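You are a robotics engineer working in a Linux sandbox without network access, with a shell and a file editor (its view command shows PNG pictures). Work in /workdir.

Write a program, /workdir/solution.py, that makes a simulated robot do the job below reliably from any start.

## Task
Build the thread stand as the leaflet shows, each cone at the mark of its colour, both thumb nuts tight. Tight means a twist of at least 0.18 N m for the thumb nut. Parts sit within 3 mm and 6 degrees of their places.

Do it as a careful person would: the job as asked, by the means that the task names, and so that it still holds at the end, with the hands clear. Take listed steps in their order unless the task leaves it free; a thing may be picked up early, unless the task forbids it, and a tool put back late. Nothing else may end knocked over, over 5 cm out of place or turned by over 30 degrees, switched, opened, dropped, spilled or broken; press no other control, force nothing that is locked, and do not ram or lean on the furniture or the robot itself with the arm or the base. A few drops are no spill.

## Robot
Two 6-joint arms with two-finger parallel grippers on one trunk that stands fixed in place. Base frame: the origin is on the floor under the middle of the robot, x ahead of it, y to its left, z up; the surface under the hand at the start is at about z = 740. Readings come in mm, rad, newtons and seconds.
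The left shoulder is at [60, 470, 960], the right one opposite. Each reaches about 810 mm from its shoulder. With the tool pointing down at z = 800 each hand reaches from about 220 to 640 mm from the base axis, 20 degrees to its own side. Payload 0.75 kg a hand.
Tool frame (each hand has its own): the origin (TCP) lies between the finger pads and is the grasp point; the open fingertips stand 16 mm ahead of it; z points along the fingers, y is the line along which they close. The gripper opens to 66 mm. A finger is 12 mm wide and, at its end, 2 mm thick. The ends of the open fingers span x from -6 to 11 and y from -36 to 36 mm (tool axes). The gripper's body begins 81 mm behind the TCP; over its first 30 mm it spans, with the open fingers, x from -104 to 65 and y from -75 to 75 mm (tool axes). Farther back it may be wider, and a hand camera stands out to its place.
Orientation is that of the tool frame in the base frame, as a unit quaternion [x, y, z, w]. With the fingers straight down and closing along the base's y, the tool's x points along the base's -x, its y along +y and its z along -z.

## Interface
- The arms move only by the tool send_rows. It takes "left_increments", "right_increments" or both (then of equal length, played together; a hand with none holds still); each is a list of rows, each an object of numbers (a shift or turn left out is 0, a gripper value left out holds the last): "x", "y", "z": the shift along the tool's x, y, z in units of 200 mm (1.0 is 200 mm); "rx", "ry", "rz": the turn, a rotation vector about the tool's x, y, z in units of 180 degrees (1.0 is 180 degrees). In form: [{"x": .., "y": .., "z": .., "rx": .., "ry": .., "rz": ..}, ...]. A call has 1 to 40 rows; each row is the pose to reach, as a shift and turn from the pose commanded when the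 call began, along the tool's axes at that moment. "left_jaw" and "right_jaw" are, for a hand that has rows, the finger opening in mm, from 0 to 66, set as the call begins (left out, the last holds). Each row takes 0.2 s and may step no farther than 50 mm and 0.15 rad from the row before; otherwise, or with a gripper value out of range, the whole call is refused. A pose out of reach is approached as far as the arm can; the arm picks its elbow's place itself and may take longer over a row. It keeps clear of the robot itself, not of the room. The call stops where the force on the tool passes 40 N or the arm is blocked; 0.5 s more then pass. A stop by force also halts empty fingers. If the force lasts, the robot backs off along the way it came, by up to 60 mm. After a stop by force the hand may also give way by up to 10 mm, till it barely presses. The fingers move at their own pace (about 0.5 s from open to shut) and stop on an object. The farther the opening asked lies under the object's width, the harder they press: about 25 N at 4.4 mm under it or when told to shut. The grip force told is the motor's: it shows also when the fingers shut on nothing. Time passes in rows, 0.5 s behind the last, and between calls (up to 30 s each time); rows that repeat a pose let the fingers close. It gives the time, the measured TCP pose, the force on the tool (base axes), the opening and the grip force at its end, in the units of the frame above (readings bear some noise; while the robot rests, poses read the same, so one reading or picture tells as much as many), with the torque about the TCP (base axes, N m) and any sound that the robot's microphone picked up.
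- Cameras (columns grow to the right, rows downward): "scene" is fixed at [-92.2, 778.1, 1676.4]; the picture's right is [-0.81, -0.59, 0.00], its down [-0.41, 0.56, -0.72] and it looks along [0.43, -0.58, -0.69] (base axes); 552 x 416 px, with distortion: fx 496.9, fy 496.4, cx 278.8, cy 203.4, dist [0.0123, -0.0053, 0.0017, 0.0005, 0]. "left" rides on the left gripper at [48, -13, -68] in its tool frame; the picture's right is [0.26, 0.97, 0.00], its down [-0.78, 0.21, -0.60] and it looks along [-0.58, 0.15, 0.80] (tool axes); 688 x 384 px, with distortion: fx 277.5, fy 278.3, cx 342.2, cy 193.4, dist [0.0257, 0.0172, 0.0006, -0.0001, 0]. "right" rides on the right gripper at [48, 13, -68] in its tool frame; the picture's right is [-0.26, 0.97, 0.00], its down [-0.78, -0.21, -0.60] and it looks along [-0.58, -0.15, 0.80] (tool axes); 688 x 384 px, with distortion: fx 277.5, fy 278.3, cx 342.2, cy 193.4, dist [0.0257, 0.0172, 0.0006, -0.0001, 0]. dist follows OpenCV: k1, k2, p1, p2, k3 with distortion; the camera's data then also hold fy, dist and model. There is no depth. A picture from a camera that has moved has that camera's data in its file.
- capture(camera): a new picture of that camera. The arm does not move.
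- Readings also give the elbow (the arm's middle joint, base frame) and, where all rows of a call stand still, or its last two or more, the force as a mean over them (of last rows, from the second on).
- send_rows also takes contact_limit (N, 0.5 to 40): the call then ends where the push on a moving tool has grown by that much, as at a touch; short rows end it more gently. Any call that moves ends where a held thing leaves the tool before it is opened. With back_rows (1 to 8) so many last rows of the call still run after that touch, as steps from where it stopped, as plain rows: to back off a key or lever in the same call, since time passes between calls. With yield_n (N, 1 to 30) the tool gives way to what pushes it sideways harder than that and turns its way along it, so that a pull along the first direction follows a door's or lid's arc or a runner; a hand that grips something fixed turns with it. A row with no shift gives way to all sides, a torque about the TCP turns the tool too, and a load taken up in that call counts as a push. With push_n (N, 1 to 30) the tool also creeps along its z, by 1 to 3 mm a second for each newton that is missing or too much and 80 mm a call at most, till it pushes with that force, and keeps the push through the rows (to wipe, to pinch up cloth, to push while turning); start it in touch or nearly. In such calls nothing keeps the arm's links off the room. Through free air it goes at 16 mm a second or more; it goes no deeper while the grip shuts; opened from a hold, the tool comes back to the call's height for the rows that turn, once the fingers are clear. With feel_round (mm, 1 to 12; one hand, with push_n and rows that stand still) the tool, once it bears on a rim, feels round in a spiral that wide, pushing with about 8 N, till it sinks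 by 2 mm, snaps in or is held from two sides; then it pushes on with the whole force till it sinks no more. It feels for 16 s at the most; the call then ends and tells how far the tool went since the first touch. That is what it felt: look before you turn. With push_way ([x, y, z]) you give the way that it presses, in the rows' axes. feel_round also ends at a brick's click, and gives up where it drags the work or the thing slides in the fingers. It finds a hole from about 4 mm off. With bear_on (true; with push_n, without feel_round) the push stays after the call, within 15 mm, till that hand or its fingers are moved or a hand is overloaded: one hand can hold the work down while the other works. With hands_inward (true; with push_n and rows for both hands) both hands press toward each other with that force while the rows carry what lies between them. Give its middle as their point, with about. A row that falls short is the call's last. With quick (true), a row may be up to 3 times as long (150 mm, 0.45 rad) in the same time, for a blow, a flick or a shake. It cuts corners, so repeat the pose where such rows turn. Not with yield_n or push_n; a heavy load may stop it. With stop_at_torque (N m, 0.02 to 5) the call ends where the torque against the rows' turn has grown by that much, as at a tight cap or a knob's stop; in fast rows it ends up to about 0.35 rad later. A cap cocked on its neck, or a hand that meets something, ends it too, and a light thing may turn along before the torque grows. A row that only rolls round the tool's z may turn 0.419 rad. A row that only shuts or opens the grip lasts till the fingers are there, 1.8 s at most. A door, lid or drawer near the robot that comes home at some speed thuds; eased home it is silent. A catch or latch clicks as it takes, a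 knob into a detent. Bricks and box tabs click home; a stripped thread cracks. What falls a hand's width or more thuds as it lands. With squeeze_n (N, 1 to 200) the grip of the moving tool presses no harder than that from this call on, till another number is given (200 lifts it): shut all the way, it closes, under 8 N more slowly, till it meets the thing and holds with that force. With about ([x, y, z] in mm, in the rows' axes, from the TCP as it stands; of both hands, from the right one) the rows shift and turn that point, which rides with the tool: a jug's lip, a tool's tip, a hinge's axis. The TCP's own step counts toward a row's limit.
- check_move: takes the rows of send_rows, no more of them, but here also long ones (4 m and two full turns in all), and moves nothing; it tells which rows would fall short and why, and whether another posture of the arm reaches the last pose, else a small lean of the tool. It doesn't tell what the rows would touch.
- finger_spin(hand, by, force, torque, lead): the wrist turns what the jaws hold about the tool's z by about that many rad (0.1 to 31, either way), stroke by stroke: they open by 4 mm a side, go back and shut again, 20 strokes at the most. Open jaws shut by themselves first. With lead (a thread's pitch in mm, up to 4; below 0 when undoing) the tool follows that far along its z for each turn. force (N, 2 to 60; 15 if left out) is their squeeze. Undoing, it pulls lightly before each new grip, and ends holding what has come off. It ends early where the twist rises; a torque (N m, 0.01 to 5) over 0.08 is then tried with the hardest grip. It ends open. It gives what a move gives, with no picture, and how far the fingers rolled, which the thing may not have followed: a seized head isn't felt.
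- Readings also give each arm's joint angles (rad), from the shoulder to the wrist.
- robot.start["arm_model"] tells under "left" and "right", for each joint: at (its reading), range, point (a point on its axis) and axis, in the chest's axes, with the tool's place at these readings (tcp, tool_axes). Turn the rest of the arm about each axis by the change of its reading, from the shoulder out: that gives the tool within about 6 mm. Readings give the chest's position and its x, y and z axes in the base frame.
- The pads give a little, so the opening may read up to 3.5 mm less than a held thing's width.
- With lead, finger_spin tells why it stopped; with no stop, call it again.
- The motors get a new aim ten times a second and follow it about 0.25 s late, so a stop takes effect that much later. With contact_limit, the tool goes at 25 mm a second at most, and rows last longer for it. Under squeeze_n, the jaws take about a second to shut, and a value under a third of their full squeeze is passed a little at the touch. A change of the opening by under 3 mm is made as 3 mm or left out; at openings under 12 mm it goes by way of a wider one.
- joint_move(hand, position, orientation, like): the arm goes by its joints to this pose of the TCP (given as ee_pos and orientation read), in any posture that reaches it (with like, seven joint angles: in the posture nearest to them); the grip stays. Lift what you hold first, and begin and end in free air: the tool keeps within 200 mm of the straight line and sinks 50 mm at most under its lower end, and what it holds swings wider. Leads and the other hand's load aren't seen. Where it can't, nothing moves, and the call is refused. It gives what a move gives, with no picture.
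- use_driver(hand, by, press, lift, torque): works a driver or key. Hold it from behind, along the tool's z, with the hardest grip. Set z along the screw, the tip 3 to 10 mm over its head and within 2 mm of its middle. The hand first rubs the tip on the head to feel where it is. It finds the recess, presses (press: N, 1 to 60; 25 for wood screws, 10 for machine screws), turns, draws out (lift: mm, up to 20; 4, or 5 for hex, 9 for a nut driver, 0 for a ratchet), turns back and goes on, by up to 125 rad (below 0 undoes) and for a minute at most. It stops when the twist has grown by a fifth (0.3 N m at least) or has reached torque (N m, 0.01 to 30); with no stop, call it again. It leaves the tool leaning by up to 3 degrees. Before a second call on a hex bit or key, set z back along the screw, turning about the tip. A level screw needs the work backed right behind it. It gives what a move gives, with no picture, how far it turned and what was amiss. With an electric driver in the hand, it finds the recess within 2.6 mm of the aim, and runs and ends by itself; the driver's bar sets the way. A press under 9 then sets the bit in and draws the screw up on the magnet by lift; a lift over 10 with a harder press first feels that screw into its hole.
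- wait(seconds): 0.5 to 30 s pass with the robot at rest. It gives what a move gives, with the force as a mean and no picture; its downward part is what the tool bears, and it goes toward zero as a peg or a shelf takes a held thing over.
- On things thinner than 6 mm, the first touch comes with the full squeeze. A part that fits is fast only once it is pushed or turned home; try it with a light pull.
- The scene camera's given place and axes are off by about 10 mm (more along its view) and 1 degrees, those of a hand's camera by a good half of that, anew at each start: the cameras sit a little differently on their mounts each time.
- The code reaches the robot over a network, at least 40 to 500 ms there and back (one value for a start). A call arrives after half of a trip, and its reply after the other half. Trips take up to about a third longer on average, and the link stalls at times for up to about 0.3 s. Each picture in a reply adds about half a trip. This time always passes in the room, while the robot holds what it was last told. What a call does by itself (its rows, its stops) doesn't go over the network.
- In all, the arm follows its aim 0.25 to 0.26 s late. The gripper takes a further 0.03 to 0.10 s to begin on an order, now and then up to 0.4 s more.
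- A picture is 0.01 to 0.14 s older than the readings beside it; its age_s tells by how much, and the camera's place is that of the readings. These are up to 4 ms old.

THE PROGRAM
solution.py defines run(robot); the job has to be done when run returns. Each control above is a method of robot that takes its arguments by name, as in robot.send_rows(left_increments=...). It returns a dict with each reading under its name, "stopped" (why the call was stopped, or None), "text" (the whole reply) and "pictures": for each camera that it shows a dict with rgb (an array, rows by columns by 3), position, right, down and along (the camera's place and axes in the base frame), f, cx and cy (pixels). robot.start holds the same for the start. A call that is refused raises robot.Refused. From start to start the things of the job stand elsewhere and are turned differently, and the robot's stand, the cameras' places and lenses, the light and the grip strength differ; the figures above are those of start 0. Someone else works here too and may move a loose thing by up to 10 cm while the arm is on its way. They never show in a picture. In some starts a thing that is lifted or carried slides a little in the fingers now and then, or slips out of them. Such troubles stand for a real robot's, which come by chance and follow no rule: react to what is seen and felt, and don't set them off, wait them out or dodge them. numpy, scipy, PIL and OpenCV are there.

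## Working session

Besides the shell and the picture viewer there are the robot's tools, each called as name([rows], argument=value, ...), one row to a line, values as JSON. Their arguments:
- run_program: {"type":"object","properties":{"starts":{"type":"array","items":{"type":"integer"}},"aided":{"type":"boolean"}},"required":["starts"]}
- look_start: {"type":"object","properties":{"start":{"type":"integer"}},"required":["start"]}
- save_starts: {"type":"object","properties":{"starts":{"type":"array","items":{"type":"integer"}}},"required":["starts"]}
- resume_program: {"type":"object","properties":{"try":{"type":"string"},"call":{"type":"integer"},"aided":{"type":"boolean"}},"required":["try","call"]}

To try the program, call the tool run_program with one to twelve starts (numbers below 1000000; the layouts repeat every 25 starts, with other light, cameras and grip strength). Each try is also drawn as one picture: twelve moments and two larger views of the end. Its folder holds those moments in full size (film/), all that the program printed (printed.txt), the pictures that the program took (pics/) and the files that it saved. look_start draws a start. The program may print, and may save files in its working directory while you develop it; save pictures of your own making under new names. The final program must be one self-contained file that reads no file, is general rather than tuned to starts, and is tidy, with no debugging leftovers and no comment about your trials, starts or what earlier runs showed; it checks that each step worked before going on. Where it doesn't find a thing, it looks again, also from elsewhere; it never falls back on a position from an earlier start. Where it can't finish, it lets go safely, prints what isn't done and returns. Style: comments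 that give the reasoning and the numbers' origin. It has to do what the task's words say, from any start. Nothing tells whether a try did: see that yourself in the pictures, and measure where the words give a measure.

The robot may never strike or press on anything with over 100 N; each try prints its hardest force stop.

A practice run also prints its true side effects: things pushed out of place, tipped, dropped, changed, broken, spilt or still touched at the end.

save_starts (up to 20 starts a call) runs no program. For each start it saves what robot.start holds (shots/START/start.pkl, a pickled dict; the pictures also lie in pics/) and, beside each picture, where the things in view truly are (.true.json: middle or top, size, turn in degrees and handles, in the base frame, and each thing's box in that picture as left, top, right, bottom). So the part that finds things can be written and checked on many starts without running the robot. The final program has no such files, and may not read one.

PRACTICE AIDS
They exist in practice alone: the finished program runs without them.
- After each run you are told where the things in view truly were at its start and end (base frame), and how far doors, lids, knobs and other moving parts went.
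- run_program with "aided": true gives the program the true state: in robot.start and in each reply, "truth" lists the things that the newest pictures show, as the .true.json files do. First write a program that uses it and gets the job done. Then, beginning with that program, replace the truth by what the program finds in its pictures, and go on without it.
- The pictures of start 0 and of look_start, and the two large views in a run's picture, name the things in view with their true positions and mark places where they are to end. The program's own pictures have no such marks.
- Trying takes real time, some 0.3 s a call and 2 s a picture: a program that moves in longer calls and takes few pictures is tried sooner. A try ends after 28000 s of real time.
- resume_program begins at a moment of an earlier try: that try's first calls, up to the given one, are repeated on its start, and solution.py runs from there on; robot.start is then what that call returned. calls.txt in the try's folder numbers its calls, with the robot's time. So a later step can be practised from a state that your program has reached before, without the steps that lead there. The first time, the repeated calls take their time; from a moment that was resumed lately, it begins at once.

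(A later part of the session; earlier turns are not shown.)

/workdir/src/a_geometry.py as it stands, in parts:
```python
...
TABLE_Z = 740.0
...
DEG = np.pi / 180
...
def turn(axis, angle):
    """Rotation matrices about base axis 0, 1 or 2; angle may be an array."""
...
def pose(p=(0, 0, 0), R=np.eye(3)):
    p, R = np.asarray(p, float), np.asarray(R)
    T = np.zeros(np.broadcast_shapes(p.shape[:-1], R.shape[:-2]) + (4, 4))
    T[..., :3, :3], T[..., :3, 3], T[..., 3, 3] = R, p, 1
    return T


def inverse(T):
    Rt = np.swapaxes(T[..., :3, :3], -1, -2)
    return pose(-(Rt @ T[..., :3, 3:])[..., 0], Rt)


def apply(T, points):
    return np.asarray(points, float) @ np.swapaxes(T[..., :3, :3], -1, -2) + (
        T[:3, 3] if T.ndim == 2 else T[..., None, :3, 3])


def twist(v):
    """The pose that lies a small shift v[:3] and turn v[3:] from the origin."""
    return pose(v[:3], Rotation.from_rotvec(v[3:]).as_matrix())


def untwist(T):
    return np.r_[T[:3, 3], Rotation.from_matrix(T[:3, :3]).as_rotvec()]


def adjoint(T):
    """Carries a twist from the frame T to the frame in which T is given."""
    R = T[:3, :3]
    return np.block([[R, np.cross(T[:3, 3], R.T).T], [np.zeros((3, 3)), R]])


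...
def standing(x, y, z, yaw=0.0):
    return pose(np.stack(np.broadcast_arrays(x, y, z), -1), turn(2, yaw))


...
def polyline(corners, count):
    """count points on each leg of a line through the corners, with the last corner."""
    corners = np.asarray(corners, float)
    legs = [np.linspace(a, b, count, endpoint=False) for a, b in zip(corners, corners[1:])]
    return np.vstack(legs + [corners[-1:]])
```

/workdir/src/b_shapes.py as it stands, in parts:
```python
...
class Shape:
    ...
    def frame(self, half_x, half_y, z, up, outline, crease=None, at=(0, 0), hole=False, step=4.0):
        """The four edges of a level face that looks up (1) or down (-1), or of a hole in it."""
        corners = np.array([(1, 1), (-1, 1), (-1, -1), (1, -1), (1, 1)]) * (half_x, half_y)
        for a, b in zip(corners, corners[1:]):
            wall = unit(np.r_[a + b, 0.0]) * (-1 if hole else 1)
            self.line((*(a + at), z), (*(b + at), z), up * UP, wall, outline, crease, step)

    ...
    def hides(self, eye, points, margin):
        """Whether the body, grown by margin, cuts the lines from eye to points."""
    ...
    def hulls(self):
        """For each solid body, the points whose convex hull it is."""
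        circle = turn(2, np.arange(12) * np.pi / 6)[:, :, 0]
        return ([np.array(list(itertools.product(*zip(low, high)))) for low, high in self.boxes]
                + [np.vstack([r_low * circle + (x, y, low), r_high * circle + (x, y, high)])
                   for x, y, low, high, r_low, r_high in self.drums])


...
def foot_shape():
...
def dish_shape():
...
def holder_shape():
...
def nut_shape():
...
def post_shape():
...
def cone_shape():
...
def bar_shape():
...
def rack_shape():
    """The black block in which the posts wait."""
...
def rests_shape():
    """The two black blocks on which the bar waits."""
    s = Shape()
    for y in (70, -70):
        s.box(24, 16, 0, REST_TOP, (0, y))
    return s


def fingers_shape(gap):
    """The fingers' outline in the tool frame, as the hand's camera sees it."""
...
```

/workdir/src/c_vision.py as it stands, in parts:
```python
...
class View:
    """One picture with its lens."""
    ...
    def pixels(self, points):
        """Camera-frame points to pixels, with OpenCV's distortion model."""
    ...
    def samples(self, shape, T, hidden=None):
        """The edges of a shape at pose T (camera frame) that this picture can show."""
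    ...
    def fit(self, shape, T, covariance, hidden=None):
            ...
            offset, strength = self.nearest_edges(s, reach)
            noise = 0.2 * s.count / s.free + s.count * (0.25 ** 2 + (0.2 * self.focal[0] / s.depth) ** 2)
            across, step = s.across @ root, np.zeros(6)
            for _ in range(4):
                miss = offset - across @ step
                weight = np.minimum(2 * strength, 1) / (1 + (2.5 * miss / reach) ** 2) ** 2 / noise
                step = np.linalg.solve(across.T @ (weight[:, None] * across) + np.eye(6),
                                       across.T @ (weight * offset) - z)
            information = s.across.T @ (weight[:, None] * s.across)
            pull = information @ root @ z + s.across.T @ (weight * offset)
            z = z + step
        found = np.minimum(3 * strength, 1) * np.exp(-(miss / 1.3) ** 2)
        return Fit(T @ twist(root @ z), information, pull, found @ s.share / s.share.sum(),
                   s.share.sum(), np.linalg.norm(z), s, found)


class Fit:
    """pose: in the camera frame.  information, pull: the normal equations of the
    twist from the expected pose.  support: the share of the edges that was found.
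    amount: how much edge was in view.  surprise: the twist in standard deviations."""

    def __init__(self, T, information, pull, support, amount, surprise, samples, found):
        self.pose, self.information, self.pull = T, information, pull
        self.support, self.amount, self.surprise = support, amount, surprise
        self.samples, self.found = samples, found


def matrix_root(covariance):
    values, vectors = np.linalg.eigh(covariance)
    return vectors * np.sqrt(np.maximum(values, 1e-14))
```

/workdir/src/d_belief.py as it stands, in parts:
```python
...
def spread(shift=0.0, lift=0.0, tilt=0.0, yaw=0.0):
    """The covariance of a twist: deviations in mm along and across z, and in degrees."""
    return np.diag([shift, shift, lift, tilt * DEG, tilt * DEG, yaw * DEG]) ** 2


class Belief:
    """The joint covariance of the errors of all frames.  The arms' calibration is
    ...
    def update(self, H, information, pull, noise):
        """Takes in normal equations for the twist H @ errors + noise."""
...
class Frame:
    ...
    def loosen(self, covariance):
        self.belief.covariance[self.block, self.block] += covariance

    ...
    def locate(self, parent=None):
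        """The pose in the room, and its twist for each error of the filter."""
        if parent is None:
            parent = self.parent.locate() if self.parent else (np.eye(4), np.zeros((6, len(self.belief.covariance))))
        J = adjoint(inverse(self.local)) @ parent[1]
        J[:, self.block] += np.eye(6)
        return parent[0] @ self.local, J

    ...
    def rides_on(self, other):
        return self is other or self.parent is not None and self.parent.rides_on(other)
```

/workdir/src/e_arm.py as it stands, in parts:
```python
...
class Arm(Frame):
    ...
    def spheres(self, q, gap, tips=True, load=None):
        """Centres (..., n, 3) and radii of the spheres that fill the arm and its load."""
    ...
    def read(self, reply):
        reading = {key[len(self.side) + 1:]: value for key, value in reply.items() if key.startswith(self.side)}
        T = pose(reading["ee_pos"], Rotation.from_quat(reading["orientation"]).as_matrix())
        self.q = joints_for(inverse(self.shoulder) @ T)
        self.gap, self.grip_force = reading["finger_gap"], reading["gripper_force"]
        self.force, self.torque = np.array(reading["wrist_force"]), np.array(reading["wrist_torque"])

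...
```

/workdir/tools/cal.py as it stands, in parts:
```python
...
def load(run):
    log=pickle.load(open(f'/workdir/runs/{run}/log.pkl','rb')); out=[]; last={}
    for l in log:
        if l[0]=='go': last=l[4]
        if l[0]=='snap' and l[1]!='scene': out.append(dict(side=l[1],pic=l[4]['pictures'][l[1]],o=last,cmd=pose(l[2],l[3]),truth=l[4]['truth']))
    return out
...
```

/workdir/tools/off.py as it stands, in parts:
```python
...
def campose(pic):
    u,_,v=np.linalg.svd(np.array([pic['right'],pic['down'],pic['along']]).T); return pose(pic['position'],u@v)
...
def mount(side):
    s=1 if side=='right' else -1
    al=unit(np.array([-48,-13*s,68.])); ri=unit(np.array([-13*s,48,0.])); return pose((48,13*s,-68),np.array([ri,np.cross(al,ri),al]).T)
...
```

View /workdir/v/a.png

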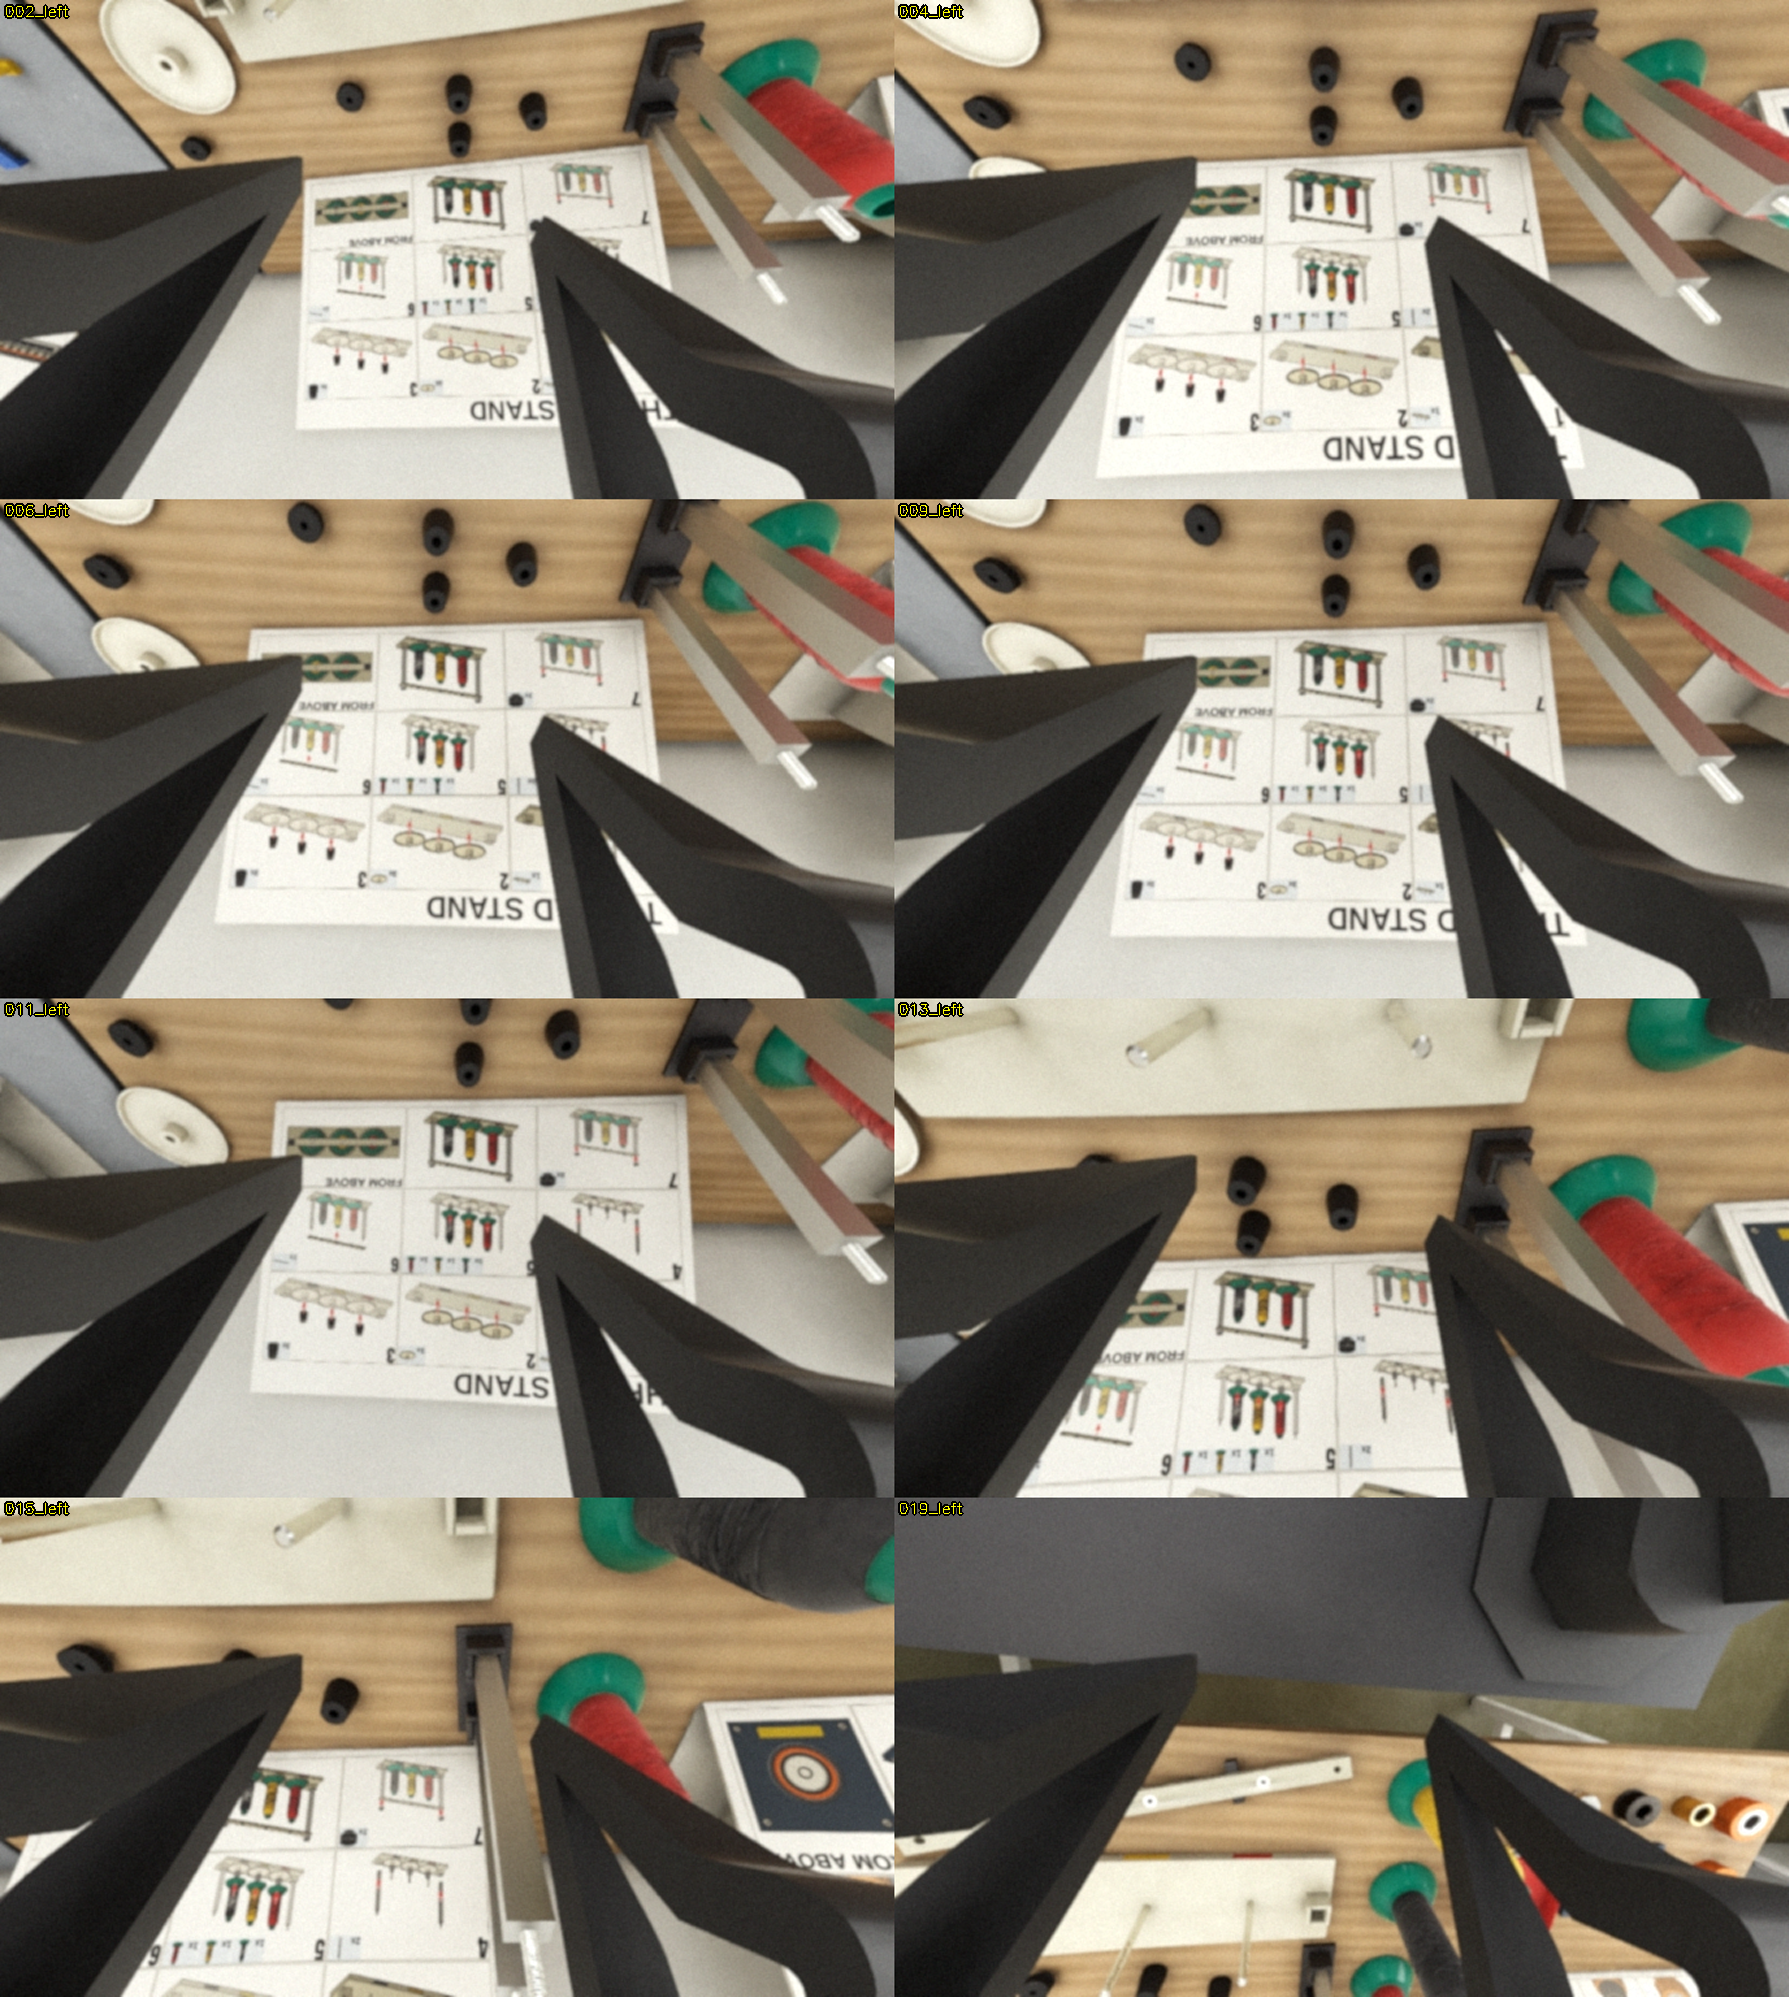

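```bash
cd /workdir && python - <<'E'
import pickle,numpy as np
log=pickle.load(open('runs/005_start0/log.pkl','rb'))
for l in log[1:12]:
    o=l[-1]; print(l[0],l[1],[k for k in o.keys()][:30] if l[0]=='snap' else o['time_s'])
    if l[0]=='snap': print({k:v for k,v in o['pictures'][l[1]].items() if k!='rgb'}, o['text'])
s=log[0][1]; print(s.keys()); print(s['arm_model']['left'])
E
cat tools/base.py | head -60
```

```text
snap scene ['stopped', 'text', 'taken', 'truth', 'pictures']
{'position': array([ -92.2,  778.1, 1676.4]), 'right': array([-0.8056, -0.5925,  0.    ]), 'down': array([-0.4111,  0.559 , -0.7201]), 'along': array([ 0.4267, -0.5801, -0.6939]), 'f': 496.9, 'cx': 278.8, 'cy': 203.4, 'fy': 496.4, 'dist': array([ 0.0123, -0.0053,  0.0017,  0.0005,  0.    ]), 'model': 'radial', 'age_s': 0.058} taken
go right 1.6
go left 4.6
snap left ['stopped', 'text', 'taken', 'truth', 'pictures']
{'position': array([ 279.4,  189.5, 1112. ]), 'right': array([-0.2599,  0.9655,  0.015 ]), 'down': array([0.772 , 0.1985, 0.6038]), 'along': array([ 0.58  ,  0.1685, -0.797 ]), 'f': 277.5, 'cx': 342.2, 'cy': 193.4, 'fy': 278.3, 'dist': array([ 0.0257,  0.0172,  0.0006, -0.0001,  0.    ]), 'model': 'radial', 'age_s': 0.049} taken
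go left 6.3
snap left ['stopped', 'text', 'taken', 'truth', 'pictures']
{'position': array([ 287.5,   40.6, 1057.8]), 'right': array([-0.2185,  0.9758,  0.0024]), 'down': array([0.7327, 0.1624, 0.6609]), 'along': array([ 0.6445,  0.1461, -0.7505]), 'f': 277.5, 'cx': 342.2, 'cy': 193.4, 'fy': 278.3, 'dist': array([ 0.0257,  0.0172,  0.0006, -0.0001,  0.    ]), 'model': 'radial', 'age_s': 0.04} taken
go left 7.7
snap left ['stopped', 'text', 'taken', 'truth', 'pictures']
{'position': array([ 275. ,  122.1, 1023.7]), 'right': array([0.1154, 0.9933, 0.0061]), 'down': array([ 0.7049, -0.0861,  0.7041]), 'along': array([ 0.6999, -0.077 , -0.7101]), 'f': 277.5, 'cx': 342.2, 'cy': 193.4, 'fy': 278.3, 'dist': array([ 0.0257,  0.0172,  0.0006, -0.0001,  0.    ]), 'model': 'radial', 'age_s': 0.052} taken
go left 9.0
snap left ['stopped', 'text', 'taken', 'truth', 'pictures']
{'position': array([ 239.6,   72.3, 1085.8]), 'right': array([-0.0668,  0.9976, -0.0174]), 'down': array([0.6866, 0.0586, 0.7247]), 'along': array([ 0.7239,  0.0365, -0.6889]), 'f': 277.5, 'cx': 342.2, 'cy': 193.4, 'fy': 278.3, 'dist': array([ 0.0257,  0.0172,  0.0006, -0.0001,  0.    ]), 'model': 'radial', 'age_s': 0.041} taken
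go left 10.9
dict_keys(['stopped', 'text', 'time_s', 'left_ee_pos', 'left_orientation', 'left_wrist_force', 'left_wrist_torque', 'left_finger_gap', 'left_gripper_force', 'left_joint angles', 'left_elbow', 'right_ee_pos', 'right_orientation', 'right_wrist_force', 'right_wrist_torque', 'right_finger_gap', 'right_gripper_force', 'right_joint angles', 'right_elbow', 'chest position', 'chest axes', 'truth', 'pictures', 'arm_model'])
{'at': [-0.57788, 0.05585, 0.0, 1.72055, -0.00087, 1.40272, -0.57823], 'range': [[-3.05433, 3.05433], [-1.81514, 1.22173], [0.0, 0.0], [0.03491, 3.10669], [-3.05433, 3.05433], [-1.8326, 2.19911], [-3.05433, 3.05433]], 'point': [[60.0, 470.0, -48.0], [60.0, 470.0, 0.0], [60.0, 470.0, 0.0], [123.8, 511.6, 296.2], [287.8, 618.6, 255.4], [369.8, 672.0, 234.9], [366.5, 670.0, 130.3]], 'axis': [[0.0, 0.0, -1.0], [-0.5462, 0.8377, 0.0], [0.0, 0.0, 0.0], [-0.5462, 0.8377, 0.0], [-0.82, -0.5347, 0.2042], [-0.5461, 0.8378, 0.0009], [0.0319, 0.0198, 0.9993]], 'slides': [False, False, False, False, False, False, False], 'tcp': [363.5, 668.1, 35.3], 'tool_axes': [[-0.9995, 0.0, 0.0312], [-0.0006, 0.9998, -0.0197], [-0.0311, -0.0198, -0.9993]]}
import numpy as np, cv2, json, pickle, time
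from scipy.spatial.transform import Rotation as Rot
np.set_printoptions(precision=2, suppress=True, linewidth=160)
def Rz(a): c,s=np.cos(a),np.sin(a); return np.array([[c,-s,0],[s,c,0],[0,0,1.]])
def Ry(a): c,s=np.cos(a),np.sin(a); return np.array([[c,0,s],[0,1,0],[-s,0,c]])
def tool_R(azim, lean, roll=0.0):
    return Rz(np.radians(azim))@Ry(np.pi-np.radians(lean))@Rz(np.radians(roll))
SH={'left':np.array([60,470,960.]),'right':np.array([60,-470,960.])}
LO=np.array([-3.054,-1.815,0.2,-3.054,-1.83,-3.054]); HI=np.array([3.054,1.2217,3.106,3.054,2.199,3.054])
LT=199.8
def canon(side,q7):
    s=-1 if side=='left' else 1
    return np.array([s*q7[0],q7[1],q7[3],s*q7[4],q7[5],s*q7[6]])
def fk(side,q):
    A=Rz(q[0])@Ry(q[1]); B=A@Ry(q[2]); R=B@Rz(q[3])@Ry(q[4])@Rz(q[5])
    return SH[side]+A@[59.55,0,300]+B@[0,0,300]+R[:,2]*LT,R
def ik(side,p,R):
    w=np.array(p,float)-R[:,2]*LT-SH[side]; a=np.arctan2(w[1],w[0]); r=np.hypot(w[0],w[1]); d=np.linalg.norm(w)
    L1=np.hypot(59.55,300); off=np.arctan2(59.55,300)
    c=(d*d-L1*L1-9e4)/(2*L1*300)
    if abs(c)>1: return None
    e=np.arccos(c); q1=np.arctan2(r,w[2])-np.arctan2(300*np.sin(e),L1+300*np.cos(e))-off; q2=e+off
    M=(Rz(a)@Ry(q1+q2)).T@R
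    q=np.array([a,q1,q2,np.arctan2(M[1,2],M[0,2]),np.arccos(np.clip(M[2,2],-1,1)),np.arctan2(M[2,1],-M[2,0])])
    return q if np.all(q>LO) and np.all(q<HI) else None
def az(side,p): return np.degrees(np.arctan2(p[1]-SH[side][1],p[0]-60))
class Hand:
    def __init__(s,robot,side,log):
        s.r=robot; s.side=side; s.log=log; s.take(robot.start); s.cp=s.p.copy(); s.cR=s.R.copy()
    def take(s,o):
        s.o=o; s.p=np.array(o[s.side+'_ee_pos']); s.R=Rot.from_quat(o[s.side+'_orientation']).as_matrix(); s.q=canon(s.side,o[s.side+'_joint angles'])
    def row(s,p,R):
        d=s.cR.T@(np.array(p,float)-s.cp); w=Rot.from_matrix(s.cR.T@R).as_rotvec()
        return dict(zip(('x','y','z','rx','ry','rz'),map(float,np.r_[d/200,w/np.pi])))
    def line(s,p,R,step=30,ang=0.12,hold=0):
        d=np.array(p,float)-s.cp; w=Rot.from_matrix(s.cR.T@R).as_rotvec()
        n=int(max(1,np.ceil(np.linalg.norm(d)/step),np.ceil(np.linalg.norm(w)/ang)))
        return [(s.cp+d*k/n,s.cR@Rot.from_rotvec(w*k/n).as_matrix()) for k in list(range(1,n+1))+[n]*hold]
    def play(s,poses,jaw=None,**kw):
        for p,R in poses:
            if ik(s.side,p,R) is None: print('UNREACHABLE',p); return None
        a={s.side+'_increments':[s.row(p,R) for p,R in poses]}
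        if jaw is not None: a[s.side+'_jaw']=jaw
        t=time.time()
        o=s.r.send_rows(**a,**kw); s.take(o); s.cp,s.cR=poses[-1]
        print(s.side,'go',s.cp,'err',s.p-s.cp,'dq',(s.q-ik(s.side,s.cp,s.cR))*1000,'F',o[s.side+'_wrist_force'],'gap',o[s.side+'_finger_gap'],o['stopped'],'t',o['time_s'],'real %.1f'%(time.time()-t))
        s.log.append(('go',s.side,s.cp,s.cR,o))
        return o
    def go(s,p,R=None,jaw=None,step=30,ang=0.12,hold=0,**kw):
        return s.play(s.line(p,s.cR if R is None else R,step,ang,hold),jaw,**kw)
    def snap(s,cam=None):
        o=s.r.capture(camera=cam or s.side); s.log.append(('snap',cam or s.side,s.cp,s.cR,o)); print('snap',len([l for l in s.log if l[0]=='snap'])-1); return o
```

```bash
cd /workdir && cat > /tmp/t.py <<'E'
exec(open('/workdir/tools/cal.py').read().split("if __name__")[0])
for run in ['005_start0','005_start2']:
  sh=load(run)
  for side in('left','right'):
    d=[]
    for s in sh:
        if s['side']!=side: continue
        T=pose(s['o'][side+'_ee_pos'],Rotation.from_quat(s['o'][side+'_orientation']).as_matrix()); P=campose(s['pic'])@inverse(mount(side))
        d.append(np.r_[P[:3,3]-T[:3,3],untwist(inverse(T)@P)*[1,1,1,1e3,1e3,1e3]])
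    d=np.array(d); print(run,side,d.mean(0),d.std(0))
print(d)
E
python /tmp/t.py
```

```text
005_start0 left [-0.02  0.98  0.26  0.14  0.78 -0.31 -2.91 -6.9   4.94] [0.29 0.45 0.21 0.37 0.67 0.23 0.76 0.62 0.72]
005_start0 right [ 1.48  0.39  0.98 -1.57 -0.77 -0.59  1.   -7.74 -6.08] [0.27 0.44 0.2  0.28 0.32 0.17 0.76 1.11 0.83]
005_start2 left [ 0.23 -1.22  0.45 -1.07 -0.65 -0.17 -2.58 -8.26  7.25] [0.26 0.56 0.23 0.67 0.25 0.28 0.86 1.05 1.26]
005_start2 right [ 0.62  0.88  0.93 -1.3   0.33 -0.58  2.35 -8.57 -4.85] [0.3  0.35 0.29 0.23 0.25 0.24 0.8  0.89 1.38]
[[  0.84   1.02   0.86  -1.34   0.25  -0.78   2.2  -10.21  -4.89]
 [  0.37   0.61   1.52  -1.37   0.18  -0.94   2.31  -9.82  -5.12]
 [  0.83   0.8    1.    -1.38   0.44  -0.48   1.3   -9.08  -5.42]
 [  0.66   0.58   1.28  -1.35   0.36  -0.69   2.01  -8.68  -5.87]
 [  0.63   0.31   0.76  -0.64   0.35  -0.74   0.99  -7.66  -5.09]
 [  0.83   0.4    0.69  -0.99   0.04  -0.6    2.12  -9.34  -5.11]
 [  0.42   0.21   1.55  -1.16   0.26  -1.1    1.56  -9.38   0.37]
 [  0.68   1.15   0.66  -1.43   0.17  -0.37   3.08  -7.46  -4.4 ]
 [  0.65   1.22   0.64  -1.46   0.23  -0.34   1.84  -8.71  -5.47]
 [  0.74   1.07   0.9   -1.44   0.08  -0.64   3.03  -8.58  -4.68]
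 [  0.62   1.25   0.71  -1.25   0.9   -0.28   2.79  -8.35  -5.5 ]
 [ -0.02   1.44   1.26  -1.78  -0.06  -0.69   3.74  -7.13  -5.41]
 [ -0.12   1.08   0.66  -1.21   0.38  -0.1    4.08  -9.77  -4.94]
 [  0.61   1.22   0.98  -1.29   0.86  -0.63   1.97  -8.02  -6.  ]
 [  0.96   0.68   0.8   -1.34   0.23  -0.42   2.06  -8.12  -5.51]
 [  0.95   0.91   0.87  -1.44   0.44  -0.48   1.97  -7.82  -5.16]
 [  0.86   0.98   0.75  -1.3    0.45  -0.6    2.94  -7.6   -4.2 ]]
```

```bash
cd /workdir && python - <<'E'
s=open('src/c_vision.py').read()
old=s[s.index("            information = s.across.T @ (weight[:, None] * s.across)"):s.index("def matrix_root")]
new='''            z = z + step
        found = np.minimum(3 * strength, 1) * np.exp(-(miss / 1.3) ** 2)
        return Fit(T @ twist(root @ z), s, weight, offset - across @ step, found)


class Fit:
    """pose: in the camera frame.  information, pull: the normal equations of a twist
    from it.  support: the share of the edges found.  amount: how much edge was in view."""

    def __init__(self, T, samples, weight, miss, found):
        self.pose, self.samples, self.found = T, samples, found
        self.information = samples.across.T @ (weight[:, None] * samples.across)
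        self.pull = samples.across.T @ (weight * miss)
        self.amount = samples.share.sum()
        self.support = found @ samples.share / self.amount

    def pull_from(self, T):
        return self.pull + self.information @ untwist(inverse(T) @ self.pose)

    def evidence(self, T, covariance):
        """The log likelihood of the edges found, were the part at T with this covariance."""
        pull, widening = self.pull_from(T), np.eye(6) + self.information @ covariance
        return (pull @ covariance @ np.linalg.solve(widening, pull) - np.linalg.slogdet(widening)[1]) / 2


'''
open('src/c_vision.py','w').write(s.replace(old,new))
E
cat > src/f_world.py <<'E'
# ----------------------------------------------------------------------------
# The parts, and keeping track of them with the hands' cameras.
# ----------------------------------------------------------------------------

class Kind:
    """What the parts of one kind share.  turns: how many turns about z leave it the
    same.  patch: the colour, height and half sizes (or radius) by which it is found."""

    def __init__(self, name, count, shape, turns, patch=None):
        self.name, self.count, self.shape, self.patch = name, count, shape, patch
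        self.turns = standing(0, 0, 0, np.arange(turns) * 2 * np.pi / turns)
        self.round = turns == ROUND
        self.hulls = shape.hulls()
        points = np.vstack(self.hulls + [edge[0] for edge in shape.parts])
        self.outline = points[np.unique(np.round(points / 16), axis=0, return_index=True)[1]]
        self.radius, self.height = np.hypot(points[:, 0], points[:, 1]).max(), points[:, 2].max()

    def on_table(self, shift):
        """The covariance of such a part that stands level and may be this far off."""
        return spread(shift, 0.05, 0.03, 0 if self.round else shift / max(self.radius, 30) / DEG)


ROUND = 24      # a round part is tried in steps of 15 degrees
FOOT = Kind("foot", 1, foot_shape(), 1, ("white", PLATE_TOP, 58, 205))
CONE = Kind("cone", 3, cone_shape(), ROUND, ("green", 8, 42))
RACK = Kind("post rack", 1, rack_shape(), 2, ("dark", 12, 52, 22))
POST = Kind("post", 2, post_shape(), 4)
BAR = Kind("bar", 1, bar_shape(), 2, ("white", REST_TOP + BAR_TOP, 12, 202))
RESTS = Kind("bar rest", 1, rests_shape(), 2)
DISH = Kind("dish", 3, dish_shape(), ROUND, ("white", 7, 53))
HOLDER = Kind("holder", 3, holder_shape(), ROUND, ("dark", 15, 14))
NUT = Kind("thumb nut", 2, nut_shape(), ROUND, ("dark", 12, 13.5))

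# Parts are searched for on the whole bench between its front edge and the wall.
CELL = 3.0
BENCH_X, BENCH_Y = np.meshgrid(np.arange(215, 830, CELL), np.arange(-430, 650, CELL), indexing="ij")
SEEN, UNSEEN = 0.42, 0.27       # a part in view has 0.55 to 0.8 of its edges found, clutter about 0.2


class Part(Frame):
    def __init__(self, belief, kind, parent, local, covariance):
        super().__init__(belief, parent, local, covariance)
        self.kind = kind
        self.slack = kind.on_table(3.0)     # how it may move unnoticed where it now is
        self.place = None                   # its place in the stand, once it is there
        self.lost = False
        self.colours = []                   # of a cone's thread, as seen so far


class Shot:
    """A picture of one hand's camera, with the state of the arms at that time."""

    def __init__(self, arm, other):
        self.arm, self.q, self.gap = arm, arm.q, arm.gap
        self.view = View(arm.robot.capture(camera=arm.side)["pictures"][arm.side])
        self.other_arm = other.spheres(other.q, other.gap)
        self.fits = {}

    def mask_fingers(self):
        covered, g = np.zeros_like(self.view.clear), self.gap / 2
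        corners = np.array([(-1.8, g, 16), (8.1, g, 16), (8.1, g + 1.9, 16), (15.6, g + 19, -23),
                            (16.6, g + 60, -24), (-32, g + 90, -60), (-32, g + 8, -66), (-1.8, g, 16)])
        for way in (1, -1):
            uv = self.view.pixels(apply(inverse(self.arm.camera.local), polyline(corners * (1, way, 1), 12)))
            cv2.fillPoly(covered, [np.clip(uv, -3000, 3000).round().astype(np.int32)], 1)
        self.view.clear = 1 - cv2.dilate(covered, np.ones((9, 9), np.uint8))

    @property
    def camera(self):
        return self.arm.tool(self.q) @ self.arm.camera.local

    def relative(self, frame):
        """A frame's pose as the camera has it, and its twist for each error of the filter."""
        tool = self.arm.locate(self.q)
        (camera, own), (T, J) = self.arm.camera.locate(tool), tool if frame is self.arm else frame.locate()
        T = inverse(camera) @ T
        return T, J - adjoint(inverse(T)) @ own

    def hidden(self, points, parts):
        """Whether these parts or the other arm hide points given in the camera's frame."""
        camera = self.camera
        centres, radii = apply(inverse(camera), self.other_arm[0]), self.other_arm[1]
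        length = np.linalg.norm(points, axis=1)[:, None]
        along = np.clip(points / length @ centres.T, 0, length)
        hidden = ((centres * centres).sum(1) - along * (2 * points / length @ centres.T - along) < radii ** 2).any(1)
        for part in parts:
            back = inverse(part.pose) @ camera
            hidden |= part.kind.shape.hides(back[:3, 3], apply(back, points), 0.8)
        return hidden

    def likeness(self, colour, parts):
        """For each pixel: how much it has this colour, judged against the wooden top
        (so whatever the light), and whether it is clear of fingers and known parts."""
        rgb = self.view.rgb
        red, green, blue = rgb[::4, ::4].reshape(-1, 3).T + 1
        wooden = (blue / red > 0.35) & (blue / red < 0.72) & (green / red > 0.62) & (green / red < 0.92) & (red > 60)
        wood = np.median(np.c_[red, green, blue][wooden], 0) if wooden.sum() > 50 else (180, 145, 100)
        red, green, blue = np.moveaxis(rgb / wood, -1, 0)
        score = {"white": np.minimum((blue - 1.2) / 0.3, (red - 0.8) / 0.2), "green": (green - 1.5 * red) / 0.2,
                 "dark": (0.58 - np.maximum(red, green)) / 0.2}[colour]
        clear = self.view.clear.copy()
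        for part in parts:
            T = inverse(self.camera) @ part.pose
            for hull in part.kind.hulls:
                points = apply(T, hull)
                if points[:, 2].min() > 10:
                    uv = np.clip(self.view.pixels(points), -3000, 3000).round().astype(np.int32)
                    cv2.fillConvexPoly(clear, cv2.convexHull(uv), 0)
        return np.clip(score, 0, 1).astype(np.float32) * clear, clear.astype(np.float32)


class World:
    """Both arms and all parts found so far."""

    def __init__(self, robot):
        self.belief = Belief()
        self.left, self.right = self.arms = [Arm(robot, side, self.belief) for side in ("left", "right")]
        self.parts = []

    def other(self, arm):
        return self.right if arm is self.left else self.left

    def of(self, kind):
        return [part for part in self.parts if part.kind is kind]

    def known(self, but=()):
        return [part for part in self.parts if not part.lost and part not in but]

    @property
    def foot(self):
        return self.of(FOOT)[0]

    def add(self, kind, parent, local, covariance):
        self.parts.append(Part(self.belief, kind, parent, local, covariance))
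        return self.parts[-1]

    def shoot(self, arm):
        shot = Shot(arm, self.other(arm))
        T, H = shot.relative(arm)
        covariance = H @ self.belief.covariance @ H.T
        if np.trace(covariance[:3, :3]) > 1.0:      # the fingers tell how the camera sits on the hand
            fit = shot.view.fit(fingers_shape(shot.gap), T, covariance + FINGER_NOISE)
            if fit and fit.support > 0.55:
                self.belief.update(H, fit.information, fit.pull_from(T), FINGER_NOISE)
        shot.mask_fingers()
        return shot

    def measure(self, shot, kind, T, covariance, but=()):
        """Fits a kind of part near T (camera frame), behind all known parts but these."""
        others = self.known(but)
        return shot.view.fit(kind.shape, T, covariance, lambda points: shot.hidden(points, others))

    def expect(self, shot, part):
        """The part's pose in the camera, its twist for the filter's errors, and the
        covariances of that twist: from the readings' noise, and in all."""
        T, H = shot.relative(part)
        carry = adjoint(inverse(shot.arm.camera.local @ T))
        noise = carry @ READING_NOISE @ carry.T * (not part.rides_on(shot.arm))
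        return T, H, noise, H @ self.belief.covariance @ H.T + noise

    def absorb(self, shot, part, fit):
        T, H, noise, _ = self.expect(shot, part)
        self.belief.update(H, fit.information, fit.pull_from(T), noise)
        shot.fits[part] = fit

    def match(self, shot, part):
        """Whether the shot shows the part about where it is believed; None if it can't tell."""
        T, _, _, tight = self.expect(shot, part)
        fit = self.measure(shot, part.kind, T, tight + part.slack / 25, [part])
        if fit is None or fit.amount < 5:
            return None
        if fit.support < 0.6:
            wide = self.measure(shot, part.kind, T, tight + part.slack, [part])
            if wide and wide.amount >= 5 and wide.support > fit.support + 0.08:
                fit = wide
        if fit.support < SEEN:
            return False if fit.support < UNSEEN and fit.amount > 9 else None
        if fit.evidence(T, tight + part.slack) > fit.evidence(T, tight) + 2:       # it has moved
            part.loosen(part.slack)
        self.absorb(shot, part, fit)
        return True

    def look(self, arm):
        """Takes a picture, refines all that it shows, and searches it for what has gone."""
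        shot = self.shoot(arm)
        for part in self.known():
            if part.kind is not RESTS and self.match(shot, part) is False:
                shot.missed.append(part)
        return shot

    def candidates(self, shots, kind, count):
        """The likeliest poses of a kind on the bench, by its colour patch in these shots."""
        colour, level, *size = kind.patch
        plane = np.dstack([BENCH_X, BENCH_Y, np.full_like(BENCH_X, TABLE_Z + level)])
        total, views = np.zeros((2, *BENCH_X.shape), np.float32)
        for shot in shots:
            points = apply(inverse(shot.camera), plane)
            uv = np.where(points[..., 2:] > 30, shot.view.pixels(points), -9).clip(-9, 1e4).astype(np.float32)
            score, clear = (cv2.remap(image, uv, None, cv2.INTER_LINEAR) for image in shot.likeness(colour, self.known()))
            total, views = total + score, views + clear
        shown, score = np.minimum(views, 1), total / np.maximum(views, 1)
        half = int((np.linalg.norm(size) + 20) / CELL)
        offsets = np.dstack([*np.mgrid[-half:half + 1, -half:half + 1] * CELL, np.zeros((2 * half + 1,) * 2)])
        yaws = [0.0] if kind.round else np.arange(-90, 90, 8) * DEG if kind is RACK else np.arange(-40, 41, 1.5) * DEG
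        ratings = []
        for yaw in yaws:
            x, y, _ = np.moveaxis(np.abs(offsets @ turn(2, yaw)), -1, 0)
            beyond = np.hypot(x, y) - size[0] if kind.round else np.maximum(x - size[0], y - size[1])
            rating = 0
            for sign, mask in ((1, beyond < 0), (-1, (beyond > 6) & (beyond < 18))):      # the patch, a band round it
                kernel = (mask / mask.sum()).astype(np.float32)
                amount, seen = (cv2.filter2D(m, -1, kernel, borderType=cv2.BORDER_CONSTANT) for m in (score, shown))
                rating = rating + sign * amount / np.maximum(seen, 0.4)
            ratings.append(rating)
        rating, best = np.max(ratings, 0), np.argmax(ratings, 0)
        poses = []
        while len(poses) < count and rating.max() > 0.3:
            cell = np.unravel_index(rating.argmax(), rating.shape)
            poses.append(standing(BENCH_X[cell], BENCH_Y[cell], TABLE_Z + REST_TOP * (kind is BAR), yaws[best[cell]]))
            rating[np.hypot(BENCH_X - BENCH_X[cell], BENCH_Y - BENCH_Y[cell]) < 1.8 * min(size)] = 0
        return poses
E
```

```text
(no output)
```

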